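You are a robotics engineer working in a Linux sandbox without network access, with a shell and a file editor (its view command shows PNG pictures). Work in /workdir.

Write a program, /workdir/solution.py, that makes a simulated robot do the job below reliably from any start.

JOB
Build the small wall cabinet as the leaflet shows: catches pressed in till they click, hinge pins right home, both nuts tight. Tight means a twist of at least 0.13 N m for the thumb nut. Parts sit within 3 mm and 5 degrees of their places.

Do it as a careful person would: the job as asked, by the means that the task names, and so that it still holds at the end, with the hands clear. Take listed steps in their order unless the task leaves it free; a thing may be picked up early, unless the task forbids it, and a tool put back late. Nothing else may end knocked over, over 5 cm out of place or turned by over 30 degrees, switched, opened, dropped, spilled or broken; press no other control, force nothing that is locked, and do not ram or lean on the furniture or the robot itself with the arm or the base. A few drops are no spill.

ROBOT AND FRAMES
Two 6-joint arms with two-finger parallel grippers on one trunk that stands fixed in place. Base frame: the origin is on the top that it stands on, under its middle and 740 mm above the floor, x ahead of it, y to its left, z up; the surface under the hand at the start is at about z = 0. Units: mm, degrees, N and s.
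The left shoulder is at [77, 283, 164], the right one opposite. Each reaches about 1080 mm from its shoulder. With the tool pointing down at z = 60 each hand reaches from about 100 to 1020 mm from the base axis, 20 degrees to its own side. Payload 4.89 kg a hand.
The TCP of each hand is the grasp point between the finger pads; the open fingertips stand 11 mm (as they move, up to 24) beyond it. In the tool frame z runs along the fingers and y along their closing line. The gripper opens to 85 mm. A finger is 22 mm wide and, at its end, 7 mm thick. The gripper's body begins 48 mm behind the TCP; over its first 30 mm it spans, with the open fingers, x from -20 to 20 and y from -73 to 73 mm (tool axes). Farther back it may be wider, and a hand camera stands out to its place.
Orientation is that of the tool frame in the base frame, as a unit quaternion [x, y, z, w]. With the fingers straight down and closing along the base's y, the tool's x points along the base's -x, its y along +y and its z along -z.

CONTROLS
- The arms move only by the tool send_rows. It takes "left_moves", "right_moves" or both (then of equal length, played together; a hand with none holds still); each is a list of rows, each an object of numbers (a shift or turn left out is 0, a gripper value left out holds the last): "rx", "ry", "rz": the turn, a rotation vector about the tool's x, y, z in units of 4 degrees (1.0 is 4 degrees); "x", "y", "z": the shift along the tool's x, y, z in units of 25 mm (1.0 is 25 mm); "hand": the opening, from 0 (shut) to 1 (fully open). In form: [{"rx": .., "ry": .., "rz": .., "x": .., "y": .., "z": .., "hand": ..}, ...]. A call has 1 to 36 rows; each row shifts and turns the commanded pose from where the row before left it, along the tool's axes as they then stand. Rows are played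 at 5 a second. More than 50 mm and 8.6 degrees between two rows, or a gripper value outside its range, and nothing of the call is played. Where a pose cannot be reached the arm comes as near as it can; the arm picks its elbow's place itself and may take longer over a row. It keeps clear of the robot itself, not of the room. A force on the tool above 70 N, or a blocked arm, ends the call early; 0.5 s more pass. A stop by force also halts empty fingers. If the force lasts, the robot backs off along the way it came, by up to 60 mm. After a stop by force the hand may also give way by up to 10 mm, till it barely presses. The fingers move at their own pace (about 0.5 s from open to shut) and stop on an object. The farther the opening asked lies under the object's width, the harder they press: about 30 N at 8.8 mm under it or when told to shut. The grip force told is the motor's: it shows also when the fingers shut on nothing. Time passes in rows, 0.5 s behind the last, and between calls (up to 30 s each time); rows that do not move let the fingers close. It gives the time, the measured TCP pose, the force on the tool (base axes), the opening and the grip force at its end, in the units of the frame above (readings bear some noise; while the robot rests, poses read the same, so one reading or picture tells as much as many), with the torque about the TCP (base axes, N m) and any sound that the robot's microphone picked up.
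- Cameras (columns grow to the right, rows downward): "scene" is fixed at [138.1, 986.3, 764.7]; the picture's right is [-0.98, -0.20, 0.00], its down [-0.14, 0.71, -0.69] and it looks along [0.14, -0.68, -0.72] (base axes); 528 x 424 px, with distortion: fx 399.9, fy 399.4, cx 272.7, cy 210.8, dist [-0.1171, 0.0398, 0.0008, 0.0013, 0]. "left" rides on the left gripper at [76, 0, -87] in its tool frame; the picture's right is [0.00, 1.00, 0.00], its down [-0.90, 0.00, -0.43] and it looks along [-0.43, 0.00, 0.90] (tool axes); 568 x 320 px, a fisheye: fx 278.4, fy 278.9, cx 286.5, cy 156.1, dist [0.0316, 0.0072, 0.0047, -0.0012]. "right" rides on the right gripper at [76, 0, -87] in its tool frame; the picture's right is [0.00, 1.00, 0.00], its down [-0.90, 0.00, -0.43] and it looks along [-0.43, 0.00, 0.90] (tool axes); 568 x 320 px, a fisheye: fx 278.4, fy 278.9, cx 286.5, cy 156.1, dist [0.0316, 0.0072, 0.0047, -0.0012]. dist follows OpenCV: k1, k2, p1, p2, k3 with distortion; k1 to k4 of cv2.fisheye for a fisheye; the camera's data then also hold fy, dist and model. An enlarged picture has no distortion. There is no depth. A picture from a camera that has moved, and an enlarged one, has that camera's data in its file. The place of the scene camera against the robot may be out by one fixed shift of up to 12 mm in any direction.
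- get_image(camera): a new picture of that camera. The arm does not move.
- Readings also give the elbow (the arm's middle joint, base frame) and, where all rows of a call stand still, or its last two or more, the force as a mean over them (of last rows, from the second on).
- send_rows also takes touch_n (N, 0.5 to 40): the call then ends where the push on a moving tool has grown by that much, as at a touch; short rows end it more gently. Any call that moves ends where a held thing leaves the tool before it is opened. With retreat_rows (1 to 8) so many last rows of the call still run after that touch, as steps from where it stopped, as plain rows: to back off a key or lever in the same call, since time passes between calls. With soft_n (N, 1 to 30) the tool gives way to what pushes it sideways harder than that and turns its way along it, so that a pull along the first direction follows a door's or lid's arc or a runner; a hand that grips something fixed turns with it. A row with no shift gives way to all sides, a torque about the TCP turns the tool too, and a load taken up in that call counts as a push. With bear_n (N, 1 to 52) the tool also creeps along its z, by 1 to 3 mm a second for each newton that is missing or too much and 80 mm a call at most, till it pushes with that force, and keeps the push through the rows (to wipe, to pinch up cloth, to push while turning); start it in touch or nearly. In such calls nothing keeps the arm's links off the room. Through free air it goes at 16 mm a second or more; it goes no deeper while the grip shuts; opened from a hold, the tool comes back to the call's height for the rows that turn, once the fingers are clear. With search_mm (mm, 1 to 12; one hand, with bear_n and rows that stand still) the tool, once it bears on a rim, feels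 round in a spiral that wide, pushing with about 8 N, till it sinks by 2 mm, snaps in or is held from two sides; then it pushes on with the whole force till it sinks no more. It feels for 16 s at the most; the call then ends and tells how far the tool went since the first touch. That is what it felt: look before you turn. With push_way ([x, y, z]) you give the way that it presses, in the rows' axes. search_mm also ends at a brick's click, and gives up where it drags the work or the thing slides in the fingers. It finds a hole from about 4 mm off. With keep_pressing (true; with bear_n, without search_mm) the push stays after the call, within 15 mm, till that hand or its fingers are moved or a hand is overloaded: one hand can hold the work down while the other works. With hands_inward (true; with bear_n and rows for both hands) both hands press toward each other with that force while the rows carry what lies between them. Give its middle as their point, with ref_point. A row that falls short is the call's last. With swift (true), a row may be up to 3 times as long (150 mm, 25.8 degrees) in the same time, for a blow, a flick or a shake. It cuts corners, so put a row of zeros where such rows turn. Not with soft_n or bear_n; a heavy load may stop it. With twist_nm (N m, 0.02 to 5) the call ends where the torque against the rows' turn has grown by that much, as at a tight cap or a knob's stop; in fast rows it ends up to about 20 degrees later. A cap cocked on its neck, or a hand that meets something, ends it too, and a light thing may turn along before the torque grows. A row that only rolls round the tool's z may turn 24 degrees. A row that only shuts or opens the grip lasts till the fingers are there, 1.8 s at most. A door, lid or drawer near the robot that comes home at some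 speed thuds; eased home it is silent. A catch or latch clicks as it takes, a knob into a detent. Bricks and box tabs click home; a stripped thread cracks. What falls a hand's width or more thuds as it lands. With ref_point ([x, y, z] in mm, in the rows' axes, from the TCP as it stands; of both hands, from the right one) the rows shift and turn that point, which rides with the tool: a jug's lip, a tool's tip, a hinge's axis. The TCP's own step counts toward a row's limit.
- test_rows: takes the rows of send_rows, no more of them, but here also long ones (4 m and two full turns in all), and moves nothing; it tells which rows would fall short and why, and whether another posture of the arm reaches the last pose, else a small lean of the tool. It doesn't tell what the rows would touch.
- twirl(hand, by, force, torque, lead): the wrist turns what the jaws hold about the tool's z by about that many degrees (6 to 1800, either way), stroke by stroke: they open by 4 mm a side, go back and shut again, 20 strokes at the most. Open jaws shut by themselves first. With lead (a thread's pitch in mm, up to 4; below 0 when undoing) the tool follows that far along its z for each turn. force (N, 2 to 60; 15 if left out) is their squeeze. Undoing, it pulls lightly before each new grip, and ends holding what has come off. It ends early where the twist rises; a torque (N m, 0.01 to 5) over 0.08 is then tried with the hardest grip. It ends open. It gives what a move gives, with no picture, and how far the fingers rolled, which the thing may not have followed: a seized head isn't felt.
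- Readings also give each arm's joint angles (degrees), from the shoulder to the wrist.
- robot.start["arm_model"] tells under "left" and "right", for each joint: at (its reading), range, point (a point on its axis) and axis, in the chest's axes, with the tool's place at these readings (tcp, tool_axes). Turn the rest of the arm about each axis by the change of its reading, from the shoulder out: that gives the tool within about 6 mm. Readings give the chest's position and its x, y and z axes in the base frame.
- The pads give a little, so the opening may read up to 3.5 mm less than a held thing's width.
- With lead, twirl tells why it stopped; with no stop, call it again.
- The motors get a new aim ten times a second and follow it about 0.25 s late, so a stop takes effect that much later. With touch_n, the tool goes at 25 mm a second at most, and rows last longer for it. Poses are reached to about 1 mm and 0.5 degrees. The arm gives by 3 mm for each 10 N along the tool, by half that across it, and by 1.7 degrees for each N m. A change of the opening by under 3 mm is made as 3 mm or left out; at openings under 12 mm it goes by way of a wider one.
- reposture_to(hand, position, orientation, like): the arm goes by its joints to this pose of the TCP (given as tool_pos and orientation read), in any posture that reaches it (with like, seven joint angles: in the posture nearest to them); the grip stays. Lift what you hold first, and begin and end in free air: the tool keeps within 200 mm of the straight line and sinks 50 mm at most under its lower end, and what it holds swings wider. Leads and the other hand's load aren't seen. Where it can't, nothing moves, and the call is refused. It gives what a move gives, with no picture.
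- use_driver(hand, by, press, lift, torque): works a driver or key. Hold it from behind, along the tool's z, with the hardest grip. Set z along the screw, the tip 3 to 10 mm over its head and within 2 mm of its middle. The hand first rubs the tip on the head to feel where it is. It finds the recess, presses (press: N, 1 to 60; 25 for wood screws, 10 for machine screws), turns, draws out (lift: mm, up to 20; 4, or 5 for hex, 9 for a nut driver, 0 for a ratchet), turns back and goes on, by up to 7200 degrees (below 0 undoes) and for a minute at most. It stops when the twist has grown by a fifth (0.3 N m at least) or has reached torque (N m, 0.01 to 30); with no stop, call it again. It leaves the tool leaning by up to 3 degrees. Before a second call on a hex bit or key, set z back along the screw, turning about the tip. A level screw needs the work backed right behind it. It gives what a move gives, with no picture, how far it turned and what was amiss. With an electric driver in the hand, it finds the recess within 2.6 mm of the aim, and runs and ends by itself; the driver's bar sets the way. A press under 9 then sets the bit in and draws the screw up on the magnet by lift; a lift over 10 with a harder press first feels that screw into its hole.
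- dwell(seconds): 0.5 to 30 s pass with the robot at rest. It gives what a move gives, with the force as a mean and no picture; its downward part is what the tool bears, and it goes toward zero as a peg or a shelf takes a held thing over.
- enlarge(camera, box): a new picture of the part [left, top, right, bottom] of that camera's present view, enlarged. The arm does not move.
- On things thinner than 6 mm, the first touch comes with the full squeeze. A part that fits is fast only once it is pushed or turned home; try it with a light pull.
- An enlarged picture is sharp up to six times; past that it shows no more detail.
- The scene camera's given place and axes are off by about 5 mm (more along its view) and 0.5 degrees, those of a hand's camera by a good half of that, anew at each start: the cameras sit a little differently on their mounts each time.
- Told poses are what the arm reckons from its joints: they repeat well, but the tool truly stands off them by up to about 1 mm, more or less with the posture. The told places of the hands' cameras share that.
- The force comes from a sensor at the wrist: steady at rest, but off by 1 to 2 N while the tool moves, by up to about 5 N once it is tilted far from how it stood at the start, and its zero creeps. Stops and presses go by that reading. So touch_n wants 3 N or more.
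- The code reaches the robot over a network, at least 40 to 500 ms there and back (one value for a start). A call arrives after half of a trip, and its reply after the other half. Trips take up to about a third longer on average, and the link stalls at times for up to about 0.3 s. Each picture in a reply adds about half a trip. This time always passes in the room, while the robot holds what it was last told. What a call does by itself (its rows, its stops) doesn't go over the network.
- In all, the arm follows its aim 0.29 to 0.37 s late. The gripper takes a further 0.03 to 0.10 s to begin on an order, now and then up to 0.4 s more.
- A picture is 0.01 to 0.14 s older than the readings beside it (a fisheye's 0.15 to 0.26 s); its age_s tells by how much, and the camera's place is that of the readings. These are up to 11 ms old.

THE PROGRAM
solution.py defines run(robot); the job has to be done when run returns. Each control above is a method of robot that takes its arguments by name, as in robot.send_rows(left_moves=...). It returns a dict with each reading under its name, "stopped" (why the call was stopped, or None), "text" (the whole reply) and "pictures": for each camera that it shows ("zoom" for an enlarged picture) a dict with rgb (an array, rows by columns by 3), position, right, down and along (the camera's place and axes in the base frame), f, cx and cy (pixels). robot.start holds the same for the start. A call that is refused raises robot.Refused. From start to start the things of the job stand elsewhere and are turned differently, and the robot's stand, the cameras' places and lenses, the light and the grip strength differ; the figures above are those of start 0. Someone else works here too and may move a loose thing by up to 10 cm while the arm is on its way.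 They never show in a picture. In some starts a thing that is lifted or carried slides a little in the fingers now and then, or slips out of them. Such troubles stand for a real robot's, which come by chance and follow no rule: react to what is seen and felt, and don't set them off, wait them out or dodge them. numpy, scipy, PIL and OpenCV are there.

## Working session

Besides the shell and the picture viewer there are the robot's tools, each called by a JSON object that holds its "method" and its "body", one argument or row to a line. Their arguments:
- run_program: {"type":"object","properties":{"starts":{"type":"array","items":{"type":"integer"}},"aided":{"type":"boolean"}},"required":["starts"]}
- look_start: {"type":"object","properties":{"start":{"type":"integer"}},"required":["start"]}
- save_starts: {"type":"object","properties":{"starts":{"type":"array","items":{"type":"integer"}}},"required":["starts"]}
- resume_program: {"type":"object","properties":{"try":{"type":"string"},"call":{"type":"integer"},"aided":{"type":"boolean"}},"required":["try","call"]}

Start 0 reads:
clock: 0.0
left_tool_pos: [688.1, 363.8, 275.7]
left_orientation: [0.0, 1.0, 0.0, 0.001]
left_contact_force: [0.0, 0.0, 0.0]
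left_ft_torque: [0.0, 0.0, 0.0]
left_gripper_width: 85.1
left_finger_force: 0.1
left_joint angles: [-7.1, 17.4, 0.0, 80.2, 97.7, 90.0, -7.2]
left_elbow: [187.1, 429.0, 570.0]
right_tool_pos: [532.7, -176.2, 364.2]
right_orientation: [0.0, 1.0, 0.0, 0.0]
right_contact_force: [0.0, 0.0, 0.0]
right_ft_torque: [0.0, 0.0, 0.0]
right_gripper_width: 85.1
right_finger_force: 0.2
right_joint angles: [12.7, 3.1, 0.0, 84.3, 87.4, 90.0, 12.7]
right_elbow: [81.1, -408.0, 588.0]
chest position: [-0.1, -0.1, 164.0]
chest axes: [[1.0, 0.0, 0.0], [0.0, 1.0, 0.0], [0.0, 0.0, 1.0]]
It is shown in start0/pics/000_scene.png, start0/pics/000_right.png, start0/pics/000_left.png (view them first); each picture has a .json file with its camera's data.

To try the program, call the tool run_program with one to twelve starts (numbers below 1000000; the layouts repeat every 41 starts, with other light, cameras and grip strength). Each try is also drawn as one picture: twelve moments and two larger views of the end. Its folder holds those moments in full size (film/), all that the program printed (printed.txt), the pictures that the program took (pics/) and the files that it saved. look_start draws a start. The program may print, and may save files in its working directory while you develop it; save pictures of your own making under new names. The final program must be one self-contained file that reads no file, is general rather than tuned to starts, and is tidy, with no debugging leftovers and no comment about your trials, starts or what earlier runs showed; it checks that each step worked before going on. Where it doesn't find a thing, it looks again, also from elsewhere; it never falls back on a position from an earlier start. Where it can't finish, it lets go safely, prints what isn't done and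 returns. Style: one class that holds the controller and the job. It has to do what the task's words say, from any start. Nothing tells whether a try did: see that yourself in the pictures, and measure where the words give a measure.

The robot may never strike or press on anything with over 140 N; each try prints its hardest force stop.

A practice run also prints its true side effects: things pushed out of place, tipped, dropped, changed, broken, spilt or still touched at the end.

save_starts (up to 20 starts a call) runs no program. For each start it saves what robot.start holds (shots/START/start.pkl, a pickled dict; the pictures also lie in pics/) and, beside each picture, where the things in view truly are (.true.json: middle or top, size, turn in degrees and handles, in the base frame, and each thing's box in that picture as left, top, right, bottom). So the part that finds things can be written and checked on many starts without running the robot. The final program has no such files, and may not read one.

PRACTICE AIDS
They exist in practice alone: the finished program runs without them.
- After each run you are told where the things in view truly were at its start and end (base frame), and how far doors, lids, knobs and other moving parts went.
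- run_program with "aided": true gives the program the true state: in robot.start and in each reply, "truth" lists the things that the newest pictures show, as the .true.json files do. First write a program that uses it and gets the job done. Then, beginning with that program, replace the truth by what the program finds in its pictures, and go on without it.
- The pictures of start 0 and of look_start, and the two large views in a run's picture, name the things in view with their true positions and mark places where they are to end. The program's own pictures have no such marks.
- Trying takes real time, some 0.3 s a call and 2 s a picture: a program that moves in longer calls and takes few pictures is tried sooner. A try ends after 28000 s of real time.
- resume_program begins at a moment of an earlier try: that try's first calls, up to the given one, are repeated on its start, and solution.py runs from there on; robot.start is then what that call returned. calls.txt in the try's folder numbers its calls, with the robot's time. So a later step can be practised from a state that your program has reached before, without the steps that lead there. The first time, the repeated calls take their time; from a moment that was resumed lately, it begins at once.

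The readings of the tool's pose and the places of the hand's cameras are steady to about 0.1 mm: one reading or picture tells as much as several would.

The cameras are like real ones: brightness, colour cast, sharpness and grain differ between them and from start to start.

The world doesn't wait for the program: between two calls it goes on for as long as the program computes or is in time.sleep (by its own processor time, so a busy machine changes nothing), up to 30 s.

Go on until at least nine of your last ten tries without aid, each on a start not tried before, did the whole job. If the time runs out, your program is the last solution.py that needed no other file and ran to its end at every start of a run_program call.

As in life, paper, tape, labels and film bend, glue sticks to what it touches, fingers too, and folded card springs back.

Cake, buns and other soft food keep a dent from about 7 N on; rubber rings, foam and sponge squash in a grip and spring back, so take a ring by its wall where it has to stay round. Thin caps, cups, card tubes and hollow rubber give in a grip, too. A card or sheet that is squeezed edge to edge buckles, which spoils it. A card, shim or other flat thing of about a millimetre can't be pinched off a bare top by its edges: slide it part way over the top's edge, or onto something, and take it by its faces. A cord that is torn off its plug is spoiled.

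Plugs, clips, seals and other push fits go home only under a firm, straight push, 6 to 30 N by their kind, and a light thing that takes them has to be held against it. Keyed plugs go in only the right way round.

```bash
cd /workdir; ls -laR . | head -50; cat start0/pics/*.json; nproc; free -g; python3 -V; pip list 2>/dev/null
```

```text
.:
total 16
drwxr-xr-x  4 agent agent 4096 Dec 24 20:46 .
drwxr-xr-x 22 root  root  4096 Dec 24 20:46 ..
drwxr-xr-x  2 agent agent 4096 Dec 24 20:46 pics
drwxr-xr-x  3 agent agent 4096 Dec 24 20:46 start0

./pics:
total 8
drwxr-xr-x 2 agent agent 4096 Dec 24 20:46 .
drwxr-xr-x 4 agent agent 4096 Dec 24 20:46 ..

./start0:
total 12
drwxr-xr-x 3 agent agent 4096 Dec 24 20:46 .
drwxr-xr-x 4 agent agent 4096 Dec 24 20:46 ..
drwxr-xr-x 2 agent agent 4096 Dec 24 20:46 pics

./start0/pics:
total 896
drwxr-xr-x 2 agent agent   4096 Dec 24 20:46 .
drwxr-xr-x 3 agent agent   4096 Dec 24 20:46 ..
-rw-r--r-- 1 agent agent    266 Jan  1  1970 000_left.json
-rw-r--r-- 1 agent agent 262603 Jan  1  1970 000_left.png
-rw-r--r-- 1 agent agent    267 Jan  1  1970 000_right.json
-rw-r--r-- 1 agent agent 291551 Jan  1  1970 000_right.png
-rw-r--r-- 1 agent agent    272 Jan  1  1970 000_scene.json
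-rw-r--r-- 1 agent agent 332255 Jan  1  1970 000_scene.png
{"position": [611.6, 363.3, 363.4], "right": [-0.001, 1.0, 0.0017], "down": [0.9019, 0.0001, 0.4321], "along": [0.4321, 0.002, -0.9019], "f": 278.4, "cx": 286.5, "cy": 156.1, "fy": 278.9, "dist": [0.0316, 0.0072, 0.0047, -0.0012], "model": "fisheye", "age_s": 0.219}{"position": [456.7, -175.1, 450.6], "right": [-0.0016, 1.0, 0.0021], "down": [0.903, 0.0006, 0.4296], "along": [0.4296, 0.0025, -0.903], "f": 278.4, "cx": 286.5, "cy": 156.1, "fy": 278.9, "dist": [0.0316, 0.0072, 0.0047, -0.0012], "model": "fisheye", "age_s": 0.179}{"position": [138.1, 986.3, 764.7], "right": [-0.98, -0.1989, 0.0], "down": [-0.1442, 0.7102, -0.6891], "along": [0.1371, -0.6753, -0.7247], "f": 399.9, "cx": 272.7, "cy": 210.8, "fy": 399.4, "dist": [-0.1171, 0.0398, 0.0008, 0.0013, 0], "model": "radial", "age_s": 0.071}2
               total        used        free      shared  buff/cache   available
Mem:               3           0           3           0           0           3
Swap:              0           0           0
Python 3.13.15
```

View /workdir/start0/pics/000_scene.png

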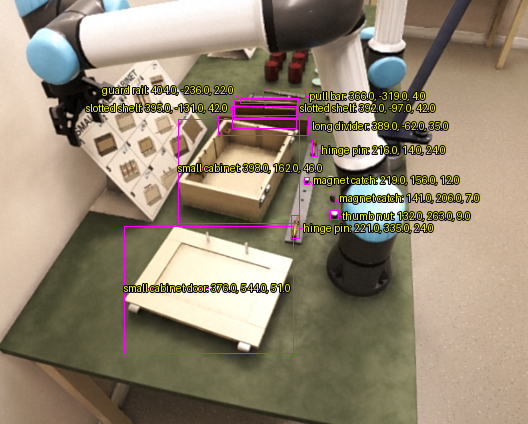

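View /workdir/start0/pics/000_right.png

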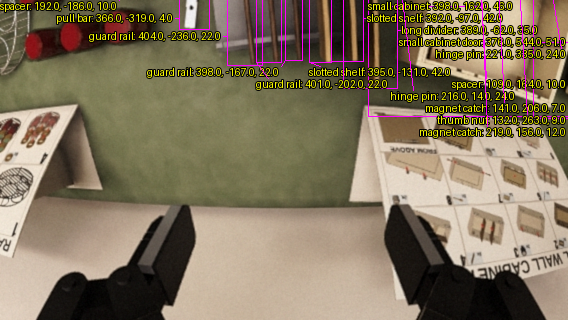

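View /workdir/start0/pics/000_left.png

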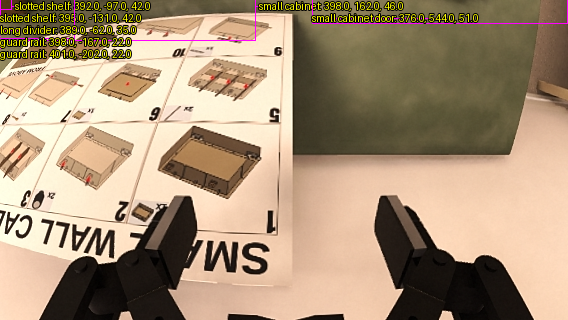

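{"method": "save_starts", "body": {
  "starts": [0,1,2,3,4,5,6,7,8,9,10,11,12,13,14,15,16,17,18,19]
}}

```text
shots/0: start.pkl, pics/000_scene.true.json, pics/000_right.true.json, pics/000_left.true.json
shots/1: start.pkl, pics/000_scene.true.json, pics/000_right.true.json, pics/000_left.true.json
shots/2: start.pkl, pics/000_scene.true.json, pics/000_right.true.json, pics/000_left.true.json
shots/3: start.pkl, pics/000_scene.true.json, pics/000_right.true.json, pics/000_left.true.json
shots/4: start.pkl, pics/000_scene.true.json, pics/000_right.true.json, pics/000_left.true.json
shots/5: start.pkl, pics/000_scene.true.json, pics/000_right.true.json, pics/000_left.true.json
shots/6: start.pkl, pics/000_scene.true.json, pics/000_right.true.json, pics/000_left.true.json
shots/7: start.pkl, pics/000_scene.true.json, pics/000_right.true.json, pics/000_left.true.json
shots/8: start.pkl, pics/000_scene.true.json, pics/000_right.true.json, pics/000_left.true.json
shots/9: start.pkl, pics/000_scene.true.json, pics/000_right.true.json, pics/000_left.true.json
shots/10: start.pkl, pics/000_scene.true.json, pics/000_right.true.json, pics/000_left.true.json
shots/11: start.pkl, pics/000_scene.true.json, pics/000_right.true.json, pics/000_left.true.json
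shots/12: start.pkl, pics/000_scene.true.json, pics/000_right.true.json, pics/000_left.true.json
shots/13: start.pkl, pics/000_scene.true.json, pics/000_right.true.json, pics/000_left.true.json
shots/14: start.pkl, pics/000_scene.true.json, pics/000_right.true.json, pics/000_left.true.json
shots/15: start.pkl, pics/000_scene.true.json, pics/000_right.true.json, pics/000_left.true.json
shots/16: start.pkl, pics/000_scene.true.json, pics/000_right.true.json, pics/000_left.true.json
shots/17: start.pkl, pics/000_scene.true.json, pics/000_right.true.json, pics/000_left.true.json
shots/18: start.pkl, pics/000_scene.true.json, pics/000_right.true.json, pics/000_left.true.json
shots/19: start.pkl, pics/000_scene.true.json, pics/000_right.true.json, pics/000_left.true.json
```

{"method": "look_start", "body": {
  "start": 1
}}

```text
clock: 0.0
left_tool_pos: [550.4, 251.4, 317.0]
left_orientation: [0.0, 1.0, 0.0, 0.0]
left_contact_force: [0.0, 0.0, 0.0]
left_ft_torque: [0.0, 0.0, 0.0]
left_gripper_width: 85.2
left_finger_force: 0.1
left_joint angles: [4.0, 1.4, 0.0, 93.0, 94.4, 90.0, 4.0]
left_elbow: [70.0, 412.0, 589.0]
right_tool_pos: [592.4, -178.5, 305.2]
right_orientation: [-0.002, 1.0, 0.001, 0.0]
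right_contact_force: [0.0, 0.0, 0.0]
right_ft_torque: [0.0, 0.0, 0.0]
right_gripper_width: 85.2
right_finger_force: 0.0
right_joint angles: [11.1, 10.6, 0.0, 84.4, 95.1, 89.9, 10.9]
right_elbow: [136.0, -398.0, 582.0]
chest position: [-0.1, -0.0, 164.1]
chest axes: [[1.0, 0.0, 0.0], [0.0, 1.0, 0.0], [0.0, 0.0, 1.0]]
pictures: runs/002_start1/pics/000_scene.png, runs/002_start1/pics/000_right.png, runs/002_start1/pics/000_left.png
```

```bash
cd /workdir; ls -R shots/0 runs; cat shots/0/pics/000_scene.true.json; python3 -c "
import pickle
d=pickle.load(open('shots/0/start.pkl','rb'))
for k,v in d.items():
    if k!='pictures': print(k,':',v)
for k,v in d['pictures'].items(): print(k,{a:b for a,b in v.items() if a!='rgb'})
"; python3 -c "
import numpy, scipy, cv2, PIL; print(numpy.__version__, scipy.__version__, cv2.__version__, PIL.__version__)"; python3 -c "import matplotlib"; which gcc g++
```

```text
runs:
002_start1

runs/002_start1:
pics

runs/002_start1/pics:
000_left.json
000_left.png
000_right.json
000_right.png
000_scene.json
000_scene.png

shots/0:
pics
start.pkl

shots/0/pics:
000_left.json
000_left.png
000_left.true.json
000_right.json
000_right.png
000_right.true.json
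000_scene.json
000_scene.png
000_scene.true.json
{"time_s": 0.0, "things": [{"name": "small cabinet", "centre": [398.0, 162.0, 46.0], "size": [300.0, 234.0, 92.0], "yaw": -98.0, "tilt": 0, "foot_top_z": [0.0, 92.0], "box": [178, 119, 299, 223]}, {"name": "slotted shelf", "centre": [392.0, -97.0, 42.0], "size": [204.0, 6.0, 72.0], "yaw": 5.0, "tilt": 0, "foot_top_z": [6.0, 78.0], "box": [232, 106, 296, 128]}, {"name": "slotted shelf", "centre": [395.0, -131.0, 42.0], "size": [204.0, 6.0, 72.0], "yaw": 5.0, "tilt": 0, "foot_top_z": [6.0, 78.0], "box": [234, 99, 297, 118]}, {"name": "long divider", "centre": [389.0, -62.0, 35.0], "size": [284.0, 6.0, 58.0], "yaw": 5.0, "tilt": 0, "foot_top_z": [6.0, 64.0], "box": [218, 115, 308, 135]}, {"name": "guard rail", "centre": [398.0, -167.0, 22.0], "size": [8.0, 8.0, 205.0], "yaw": -85.0, "tilt": 90, "foot_top_z": [18.0, 26.0]}, {"name": "guard rail", "centre": [401.0, -202.0, 22.0], "size": [8.0, 8.0, 205.0], "yaw": -85.0, "tilt": 90, "foot_top_z": [18.0, 26.0]}, {"name": "guard rail", "centre": [404.0, -236.0, 22.0], "size": [8.0, 8.0, 205.0], "yaw": -85.0, "tilt": 90, "foot_top_z": [18.0, 26.0], "box": [240, 98, 298, 103]}, {"name": "small cabinet door", "centre": [376.0, 544.0, 51.0], "size": [300.0, 233.0, 54.0], "yaw": 172.0, "tilt": 0, "foot_top_z": [24.0, 78.0], "box": [124, 226, 293, 353]}, {"name": "hinge pin", "centre": [221.0, 335.0, 24.0], "size": [12.0, 12.0, 71.0], "yaw": 14.0, "tilt": 90, "foot_top_z": [18.0, 30.0], "box": [291, 215, 299, 238]}, {"name": "spacer", "centre": [109.0, 164.0, 10.0], "size": [14.0, 14.0, 20.0], "yaw": 66.0, "tilt": 0, "foot_top_z": [0.0, 20.0]}, {"name": "hinge pin", "centre": [216.0, 14.0, 24.0], "size": [12.0, 12.0, 71.0], "yaw": 164.0, "tilt": 90, "foot_top_z": [18.0, 30.0], "box": [312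, 139, 317, 156]}, {"name": "spacer", "centre": [192.0, -186.0, 10.0], "size": [14.0, 14.0, 20.0], "yaw": 131.0, "tilt": 0, "foot_top_z": [0.0, 20.0]}, {"name": "pull bar", "centre": [366.0, -319.0, 4.0], "size": [160.0, 16.0, 8.0], "yaw": -7.0, "tilt": 0, "foot_top_z": [0.0, 8.0], "box": [263, 89, 305, 99]}, {"name": "magnet catch", "centre": [141.0, 206.0, 7.0], "size": [14.0, 14.0, 21.0], "yaw": 116.0, "tilt": 90, "foot_top_z": [0.0, 14.0], "box": [329, 195, 335, 203]}, {"name": "thumb nut", "centre": [132.0, 263.0, 9.0], "size": [20.0, 20.0, 17.0], "yaw": 129.0, "tilt": 0, "foot_top_z": [0.0, 17.0], "box": [330, 210, 338, 219]}, {"name": "magnet catch", "centre": [219.0, 156.0, 12.0], "size": [14.0, 14.0, 21.0], "yaw": -91.0, "tilt": 0, "foot_top_z": [2.0, 23.0], "box": [304, 177, 309, 184]}]}stopped : None
text : clock: 0.0
left_tool_pos: [688.1, 363.8, 275.7]
left_orientation: [0.0, 1.0, 0.0, 0.001]
left_contact_force: [0.0, 0.0, 0.0]
left_ft_torque: [0.0, 0.0, 0.0]
left_gripper_width: 85.1
left_finger_force: 0.1
left_joint angles: [-7.1, 17.4, 0.0, 80.2, 97.7, 90.0, -7.2]
left_elbow: [187.1, 429.0, 570.0]
right_tool_pos: [532.7, -176.2, 364.2]
right_orientation: [0.0, 1.0, 0.0, 0.0]
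right_contact_force: [0.0, 0.0, 0.0]
right_ft_torque: [0.0, 0.0, 0.0]
right_gripper_width: 85.1
right_finger_force: 0.2
right_joint angles: [12.7, 3.1, 0.0, 84.3, 87.4, 90.0, 12.7]
right_elbow: [81.1, -408.0, 588.0]
chest position: [-0.1, -0.1, 164.0]
chest axes: [[1.0, 0.0, 0.0], [0.0, 1.0, 0.0], [0.0, 0.0, 1.0]]
clock : 0.0
left_tool_pos : [688.1, 363.8, 275.7]
left_orientation : [0.0, 1.0, 0.0, 0.001]
left_contact_force : [0.0, 0.0, 0.0]
left_ft_torque : [0.0, 0.0, 0.0]
left_gripper_width : 85.1
left_finger_force : 0.1
left_joint angles : [-7.1, 17.4, 0.0, 80.2, 97.7, 90.0, -7.2]
left_elbow : [187.1, 429.0, 570.0]
right_tool_pos : [532.7, -176.2, 364.2]
right_orientation : [0.0, 1.0, 0.0, 0.0]
right_contact_force : [0.0, 0.0, 0.0]
right_ft_torque : [0.0, 0.0, 0.0]
right_gripper_width : 85.1
right_finger_force : 0.2
right_joint angles : [12.7, 3.1, 0.0, 84.3, 87.4, 90.0, 12.7]
right_elbow : [81.1, -408.0, 588.0]
chest position : [-0.1, -0.1, 164.0]
chest axes : [[1.0, 0.0, 0.0], [0.0, 1.0, 0.0], [0.0, 0.0, 1.0]]
arm_model : {'left': {'at': [-7.14, 17.41, 0.0, 80.19, 97.71, 90.0, -7.16], 'range': [[-170.0, 170.0], [-95.0, 112.0], [0.0, 0.0], [2.0, 164.0], [-66.0, 273.0], [-170.0, 170.0], [-175.0, 175.0]], 'point': [[60.0, 420.0, 0.0], [77.2, 283.1, 0.0], [77.2, 283.1, 0.0], [187.0, 428.9, 405.6], [572.6, 477.2, 353.7], [588.4, 351.2, 353.7], [687.8, 363.6, 253.9]], 'axis': [[0.0, 0.0, -1.0], [-0.1244, 0.9922, 0.0], [0.0, 0.0, 0.0], [-0.1244, 0.9922, 0.0], [0.1244, -0.9922, 0.0], [0.9922, 0.1244, 0.0019], [-0.0018, -0.0002, 1.0]], 'slides': [False, False, False, False, False, False, False], 'tcp': [688.0, 363.7, 111.9], 'tool_axes': [[-1.0, 0.0002, -0.0018], [0.0002, 1.0, 0.0002], [0.0018, 0.0002, -1.0]]}, 'right': {'at': [12.68, 3.13, 0.0, 84.27, 87.36, 89.99, 12.66], 'range':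 [[-170.0, 170.0], [-95.0, 112.0], [0.0, 0.0], [2.0, 164.0], [-66.0, 273.0], [-170.0, 170.0], [-175.0, 175.0]], 'point': [[60.0, -420.0, 0.0], [29.7, -285.4, 0.0], [29.7, -285.4, 0.0], [81.1, -408.1, 424.4], [463.1, -322.1, 442.2], [435.3, -198.2, 442.2], [532.7, -176.2, 342.1]], 'axis': [[0.0, 0.0, 1.0], [-0.2196, 0.9756, 0.0], [0.0, 0.0, 0.0], [-0.2196, 0.9756, 0.0], [0.2196, -0.9756, 0.0], [-0.9756, -0.2196, 0.0007], [-0.0008, 0.0001, -1.0]], 'slides': [False, False, False, False, False, False, False], 'tcp': [532.6, -176.2, 200.1], 'tool_axes': [[-1.0, -0.0004, 0.0008], [-0.0004, 1.0, 0.0001], [-0.0008, 0.0001, -1.0]]}}
scene {'position': array([138.1, 986.3, 764.7]), 'right': array([-0.98  , -0.1989,  0.    ]), 'down': array([-0.1442,  0.7102, -0.6891]), 'along': array([ 0.1371, -0.6753, -0.7247]), 'f': 399.9, 'cx': 272.7, 'cy': 210.8, 'fy': 399.4, 'dist': array([-0.1171,  0.0398,  0.0008,  0.0013,  0.    ]), 'model': 'radial', 'age_s': 0.071}
right {'position': array([ 456.7, -175.1,  450.6]), 'right': array([-0.0016,  1.    ,  0.0021]), 'down': array([9.030e-01, 6.000e-04, 4.296e-01]), 'along': array([ 0.4296,  0.0025, -0.903 ]), 'f': 278.4, 'cx': 286.5, 'cy': 156.1, 'fy': 278.9, 'dist': array([ 0.0316,  0.0072,  0.0047, -0.0012]), 'model': 'fisheye', 'age_s': 0.179}
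left {'position': array([611.6, 363.3, 363.4]), 'right': array([-0.001 ,  1.    ,  0.0017]), 'down': array([9.019e-01, 1.000e-04, 4.321e-01]), 'along': array([ 0.4321,  0.002 , -0.9019]), 'f': 278.4, 'cx': 286.5, 'cy': 156.1, 'fy': 278.9, 'dist': array([ 0.0316,  0.0072,  0.0047, -0.0012]), 'model': 'fisheye', 'age_s': 0.219}
2.3.5 1.16.1 4.12.0 12.3.0Traceback (most recent call last):
  File "<string>", line 1, in <module>
    import matplotlib
ModuleNotFoundError: No module named 'matplotlib'
which: no gcc in (/usr/local/sbin:/usr/local/bin:/usr/sbin:/usr/bin:/sbin:/bin)
which: no g++ in (/usr/local/sbin:/usr/local/bin:/usr/sbin:/usr/bin:/sbin:/bin)
```

View /workdir/runs/002_start1/pics/000_scene.png

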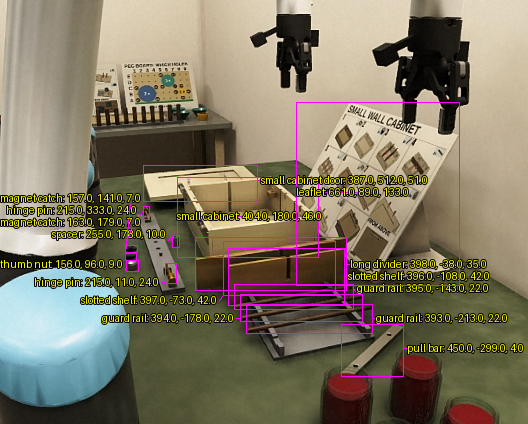

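{"method": "save_starts", "body": {
  "starts": [20,21,22,23,24,25,26,27,28,29]
}}

```text
shots/20: start.pkl, pics/000_scene.true.json, pics/000_right.true.json, pics/000_left.true.json
shots/21: start.pkl, pics/000_scene.true.json, pics/000_right.true.json, pics/000_left.true.json
shots/22: start.pkl, pics/000_scene.true.json, pics/000_right.true.json, pics/000_left.true.json
shots/23: start.pkl, pics/000_scene.true.json, pics/000_right.true.json, pics/000_left.true.json
shots/24: start.pkl, pics/000_scene.true.json, pics/000_right.true.json, pics/000_left.true.json
shots/25: start.pkl, pics/000_scene.true.json, pics/000_right.true.json, pics/000_left.true.json
shots/26: start.pkl, pics/000_scene.true.json, pics/000_right.true.json, pics/000_left.true.json
shots/27: start.pkl, pics/000_scene.true.json, pics/000_right.true.json, pics/000_left.true.json
shots/28: start.pkl, pics/000_scene.true.json, pics/000_right.true.json, pics/000_left.true.json
shots/29: start.pkl, pics/000_scene.true.json, pics/000_right.true.json, pics/000_left.true.json
```

```bash
cd /workdir; mkdir -p view; cat > mont.py <<'E'
import sys
from PIL import Image, ImageDraw
def mont(files, out, cols=3, scale=1.0, labels=None):
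    ims=[Image.open(f).convert('RGB') for f in files]
    ims=[i.resize((int(i.width*scale),int(i.height*scale)),Image.LANCZOS) for i in ims]
    w=max(i.width for i in ims);h=max(i.height for i in ims)
    rows=(len(ims)+cols-1)//cols
    M=Image.new('RGB',(w*cols,h*rows))
    for k,i in enumerate(ims):
        d=ImageDraw.Draw(i); d.text((3,3),(labels[k] if labels else files[k][-28:]),fill=(255,255,0))
        M.paste(i,((k%cols)*w,(k//cols)*h))
    M.save(out)
if __name__=='__main__':
    mont(sys.argv[4:],sys.argv[1],int(sys.argv[2]),float(sys.argv[3]))
E
python3 mont.py view/a.png 3 1 shots/{0..11}/pics/000_scene.png
python3 - <<'E'
import json,pickle
for s in range(20):
    d=pickle.load(open(f'shots/{s}/start.pkl','rb'))
    print('--',s,d['pictures']['scene']['position'],d['left_tool_pos'],d['right_tool_pos'],d['chest position'], d['arm_model']['left']['point'][0])
    seen={}
    for c in ['scene','left','right']:
        for t in json.load(open(f'shots/{s}/pics/000_{c}.true.json'))['things']:
            seen[(t['name'],tuple(t['centre']))]=t
    if s<6:
      for k in sorted(seen):
        t=seen[k]; print('   ',t['name'],t['centre'],t['size'],t['yaw'],t['tilt'],{a:b for a,b in t.items() if a not in('name','centre','size','yaw','tilt','box','foot_top_z')})
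E
```

```text
-- 0 [138.1 986.3 764.7] [688.1, 363.8, 275.7] [532.7, -176.2, 364.2] [-0.1, -0.1, 164.0] [60.0, 420.0, 0.0]
    guard rail [398.0, -167.0, 22.0] [8.0, 8.0, 205.0] -85.0 90 {}
    guard rail [401.0, -202.0, 22.0] [8.0, 8.0, 205.0] -85.0 90 {}
    guard rail [404.0, -236.0, 22.0] [8.0, 8.0, 205.0] -85.0 90 {}
    hinge pin [216.0, 14.0, 24.0] [12.0, 12.0, 71.0] 164.0 90 {}
    hinge pin [221.0, 335.0, 24.0] [12.0, 12.0, 71.0] 14.0 90 {}
    long divider [389.0, -62.0, 35.0] [284.0, 6.0, 58.0] 5.0 0 {}
    magnet catch [141.0, 206.0, 7.0] [14.0, 14.0, 21.0] 116.0 90 {}
    magnet catch [219.0, 156.0, 12.0] [14.0, 14.0, 21.0] -91.0 0 {}
    pull bar [366.0, -319.0, 4.0] [160.0, 16.0, 8.0] -7.0 0 {}
    slotted shelf [392.0, -97.0, 42.0] [204.0, 6.0, 72.0] 5.0 0 {}
    slotted shelf [395.0, -131.0, 42.0] [204.0, 6.0, 72.0] 5.0 0 {}
    small cabinet [398.0, 162.0, 46.0] [300.0, 234.0, 92.0] -98.0 0 {}
    small cabinet door [376.0, 544.0, 51.0] [300.0, 233.0, 54.0] 172.0 0 {}
    spacer [109.0, 164.0, 10.0] [14.0, 14.0, 20.0] 66.0 0 {}
    spacer [192.0, -186.0, 10.0] [14.0, 14.0, 20.0] 131.0 0 {}
    thumb nut [132.0, 263.0, 9.0] [20.0, 20.0, 17.0] 129.0 0 {}
-- 1 [ 100.4 -809.8  439.8] [550.4, 251.4, 317.0] [592.4, -178.5, 305.2] [-0.1, -0.0, 164.1] [60.0, 420.0, 0.0]
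    guard rail [393.0, -213.0, 22.0] [8.0, 8.0, 205.0] -91.0 90 {}
    guard rail [394.0, -178.0, 22.0] [8.0, 8.0, 205.0] -91.0 90 {}
    guard rail [395.0, -143.0, 22.0] [8.0, 8.0, 205.0] -91.0 90 {}
    hinge pin [215.0, 11.0, 24.0] [12.0, 12.0, 71.0] 165.0 90 {}
    hinge pin [215.0, 333.0, 24.0] [12.0, 12.0, 71.0] 15.0 90 {}
    leaflet [661.0, 89.0, 133.0] [420.0, 193.0, 265.0] -92.0 0 {}
    long divider [398.0, -38.0, 35.0] [284.0, 6.0, 58.0] -1.0 0 {}
    magnet catch [157.0, 141.0, 7.0] [14.0, 14.0, 21.0] -23.0 90 {}
    magnet catch [163.0, 179.0, 7.0] [14.0, 14.0, 21.0] -32.0 90 {}
    pull bar [450.0, -299.0, 4.0] [160.0, 16.0, 8.0] -150.0 0 {}
    slotted shelf [396.0, -108.0, 42.0] [204.0, 6.0, 72.0] -1.0 0 {}
    slotted shelf [397.0, -73.0, 42.0] [204.0, 6.0, 72.0] -1.0 0 {}
    small cabinet [404.0, 180.0, 46.0] [300.0, 234.0, 92.0] -92.0 0 {}
    small cabinet door [387.0, 512.0, 51.0] [300.0, 233.0, 54.0] 178.0 0 {}
    spacer [255.0, 178.0, 10.0] [14.0, 14.0, 20.0] -25.0 0 {}
    thumb nut [156.0, 96.0, 9.0] [20.0, 20.0, 17.0] 155.0 0 {}
-- 2 [  51.9 -148.1 1027.6] [207.1, 919.8, 282.8] [387.6, 28.3, 349.6] [0.1, 0.1, 164.1] [60.0, 420.0, 0.0]
    guard rail [428.0, 8.0, 22.0] [8.0, 8.0, 205.0] -81.0 90 {}
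    guard rail [433.0, -26.0, 22.0] [8.0, 8.0, 205.0] -81.0 90 {}
    guard rail [438.0, -61.0, 22.0] [8.0, 8.0, 205.0] -81.0 90 {}
    hinge pin [215.0, 211.0, 24.0] [12.0, 12.0, 71.0] 165.0 90 {}
    hinge pin [215.0, 533.0, 24.0] [12.0, 12.0, 71.0] 15.0 90 {}
    long divider [412.0, 113.0, 35.0] [284.0, 6.0, 58.0] 9.0 0 {}
    magnet catch [215.0, 390.0, 12.0] [14.0, 14.0, 21.0] -90.0 0 {}
    magnet catch [263.0, 408.0, 7.0] [14.0, 14.0, 21.0] -102.0 90 {}
    pull bar [187.0, 29.0, 4.0] [160.0, 16.0, 8.0] 94.0 0 {}
    slotted shelf [417.0, 78.0, 42.0] [204.0, 6.0, 72.0] 9.0 0 {}
    slotted shelf [422.0, 43.0, 42.0] [204.0, 6.0, 72.0] 9.0 0 {}
    small cabinet [411.0, 345.0, 46.0] [300.0, 234.0, 92.0] -90.0 0 {}
    small cabinet door [307.0, 731.0, 51.0] [300.0, 233.0, 54.0] -174.0 0 {}
    spacer [324.0, 565.0, 10.0] [14.0, 14.0, 20.0] -141.0 0 {}
    spacer [362.0, 535.0, 10.0] [14.0, 14.0, 20.0] 68.0 0 {}
    thumb nut [156.0, 490.0, 9.0] [20.0, 20.0, 17.0] 170.0 0 {}
-- 3 [ -591.6 -1785.5  1456.7] [560.8, -5.1, 315.4] [580.0, -500.2, 282.2] [-0.1, 0.2, 164.0] [60.0, 420.0, 0.0]
    guard rail [389.0, -414.0, 22.0] [8.0, 8.0, 205.0] -96.0 90 {}
    guard rail [393.0, -379.0, 22.0] [8.0, 8.0, 205.0] -96.0 90 {}
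    guard rail [397.0, -344.0, 22.0] [8.0, 8.0, 205.0] -96.0 90 {}
    leaflet [634.0, 10.0, 133.0] [420.0, 193.0, 265.0] -90.0 0 {}
    long divider [408.0, -239.0, 35.0] [284.0, 6.0, 58.0] -6.0 0 {}
    magnet catch [160.0, 15.0, 12.0] [14.0, 14.0, 21.0] -89.0 0 {}
    magnet catch [219.0, 145.0, 7.0] [14.0, 14.0, 21.0] -72.0 90 {}
    parts rack [397.0, -345.0, 11.0] [246.0, 160.0, 22.0] -96.0 0 {}
    pull bar [343.0, -464.0, 10.0] [160.0, 16.0, 8.0] 13.0 10 {}
    red jam jar [382.0, -663.0, 40.0] [58.0, 58.0, 80.0] -90.0 0 {}
    red jam jar [382.0, -571.0, 40.0] [58.0, 58.0, 80.0] -90.0 0 {}
    slotted shelf [401.0, -309.0, 42.0] [204.0, 6.0, 72.0] -6.0 0 {}
    slotted shelf [405.0, -274.0, 42.0] [204.0, 6.0, 72.0] -6.0 0 {}
    small cabinet [375.0, -18.0, 46.0] [300.0, 234.0, 92.0] -93.0 0 {}
    small cabinet door [401.0, 407.0, 51.0] [300.0, 233.0, 54.0] 154.0 0 {}
    spacer [206.0, -130.0, 10.0] [14.0, 14.0, 20.0] 110.0 0 {}
-- 4 [   8.7  -42.1 1128.1] [542.2, 144.0, 271.8] [516.2, -218.8, 370.2] [-0.0, -0.1, 164.1] [60.0, 420.0, 0.0]
    guard rail [303.0, -307.0, 22.0] [8.0, 8.0, 205.0] -104.0 90 {}
    guard rail [312.0, -273.0, 22.0] [8.0, 8.0, 205.0] -104.0 90 {}
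    guard rail [320.0, -239.0, 22.0] [8.0, 8.0, 205.0] -104.0 90 {}
    hinge pin [165.0, -39.0, 24.0] [12.0, 12.0, 71.0] 165.0 90 {}
    hinge pin [165.0, 283.0, 24.0] [12.0, 12.0, 71.0] 15.0 90 {}
    long divider [346.0, -137.0, 35.0] [284.0, 6.0, 58.0] -14.0 0 {}
    magnet catch [40.0, 168.0, 7.0] [14.0, 14.0, 21.0] -58.0 90 {}
    magnet catch [113.0, 138.0, 7.0] [14.0, 14.0, 21.0] -2.0 90 {}
    pull bar [295.0, -340.0, 22.0] [160.0, 16.0, 8.0] -14.0 0 {}
    slotted shelf [329.0, -204.0, 42.0] [204.0, 6.0, 72.0] -14.0 0 {}
    slotted shelf [338.0, -171.0, 42.0] [204.0, 6.0, 72.0] -14.0 0 {}
    small cabinet [363.0, 71.0, 46.0] [300.0, 234.0, 92.0] -92.0 0 {}
    small cabinet door [321.0, 510.0, 51.0] [300.0, 233.0, 54.0] -160.0 0 {}
    spacer [178.0, -128.0, 10.0] [14.0, 14.0, 20.0] -21.0 0 {}
    spacer [352.0, 294.0, 10.0] [14.0, 14.0, 20.0] 116.0 0 {}
    thumb nut [62.0, 245.0, 9.0] [20.0, 20.0, 17.0] -43.0 0 {}
-- 5 [  13.1  100.  1171.4] [523.8, 202.1, 317.5] [602.8, -222.6, 292.9] [0.1, 0.0, 164.1] [60.0, 420.0, 0.0]
    guard rail [315.0, -245.0, 22.0] [8.0, 8.0, 205.0] -90.0 90 {}
    guard rail [315.0, -210.0, 22.0] [8.0, 8.0, 205.0] -90.0 90 {}
    guard rail [315.0, -175.0, 22.0] [8.0, 8.0, 205.0] -90.0 90 {}
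    hinge pin [165.0, 11.0, 24.0] [12.0, 12.0, 71.0] 165.0 90 {}
    hinge pin [165.0, 333.0, 24.0] [12.0, 12.0, 71.0] 15.0 90 {}
    leaflet [634.0, 160.0, 133.0] [420.0, 193.0, 265.0] -90.0 0 {}
    long divider [315.0, -70.0, 35.0] [284.0, 6.0, 58.0] 0.0 0 {}
    magnet catch [60.0, 222.0, 7.0] [14.0, 14.0, 21.0] 75.0 90 {}
    magnet catch [118.0, 189.0, 7.0] [14.0, 14.0, 21.0] 76.0 90 {}
    pull bar [273.0, -329.0, 4.0] [160.0, 16.0, 8.0] -167.0 0 {}
    slotted shelf [315.0, -140.0, 42.0] [204.0, 6.0, 72.0] 0.0 0 {}
    slotted shelf [315.0, -105.0, 42.0] [204.0, 6.0, 72.0] 0.0 0 {}
    small cabinet [362.0, 91.0, 46.0] [300.0, 234.0, 92.0] 4.0 0 {}
    small cabinet door [415.0, 540.0, 51.0] [300.0, 233.0, 54.0] 172.0 0 {}
    thumb nut [116.0, 43.0, 9.0] [20.0, 20.0, 17.0] 36.0 0 {}
    thumb nut [316.0, 320.0, 9.0] [20.0, 20.0, 17.0] 3.0 0 {}
-- 6 [  24.3   86.4 1226.5] [542.4, 145.3, 268.3] [601.1, -470.5, 367.2] [-0.1, 0.0, 163.9] [60.0, 420.0, 0.0]
-- 7 [ -86.9  -21.3 1120.6] [516.6, 218.9, 283.2] [563.4, -253.7, 326.0] [-0.0, -0.1, 164.0] [60.0, 420.0, 0.0]
-- 8 [  75.5   73.2 1208.3] [615.1, -28.2, 274.6] [427.2, -501.6, 320.7] [-0.1, 0.1, 164.0] [60.0, 420.0, 0.0]
-- 9 [  15.   -20.4 1167.3] [636.6, 332.0, 338.7] [503.4, -247.5, 265.2] [-0.1, -0.2, 164.1] [60.0, 420.0, 0.0]
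-- 10 [ -74.9 -298.2 1019.7] [529.2, 330.5, 282.7] [547.3, -123.5, 341.9] [0.2, 0.1, 164.2] [60.0, 420.0, 0.0]
-- 11 [ -26.1   -3.5 1219.6] [469.3, 387.7, 310.0] [557.4, -65.5, 362.6] [-0.1, -0.1, 164.1] [60.0, 420.0, 0.0]
-- 12 [  93.9  108.9 1167. ] [563.3, 219.9, 345.5] [526.7, -193.3, 270.5] [0.1, -0.2, 164.1] [60.0, 420.0, 0.0]
-- 13 [-123.4    2.7 1180.7] [525.2, 197.3, 354.6] [589.9, -357.3, 351.1] [0.2, 0.0, 164.0] [60.0, 420.0, 0.0]
-- 14 [  71.5   -2.4 1145.5] [523.1, 203.3, 344.3] [581.2, -267.3, 356.0] [0.1, 0.1, 163.8] [60.0, 420.0, 0.0]
-- 15 [ -35.3   22.8 1206.7] [538.5, 158.3, 367.6] [572.7, -371.9, 353.1] [-0.1, 0.0, 164.0] [60.0, 420.0, 0.0]
-- 16 [-92.2 -19.4 830.6] [469.7, -70.1, 266.1] [135.3, -783.5, 341.8] [0.0, 0.0, 163.8] [60.0, 420.0, 0.0]
-- 17 [ -20.9 -352.5 1002.1] [606.3, 289.3, 366.1] [536.4, -164.2, 330.9] [0.2, 0.1, 164.2] [60.0, 420.0, 0.0]
-- 18 [ 104.2 -679.7  423. ] [660.3, 340.5, 307.3] [546.9, -125.4, 346.9] [-0.1, -0.1, 163.8] [60.0, 420.0, 0.0]
-- 19 [ 66.9 895.7 788.4] [556.4, 72.4, 299.9] [614.7, -375.8, 299.5] [-0.0, -0.1, 164.0] [60.0, 420.0, 0.0]
```

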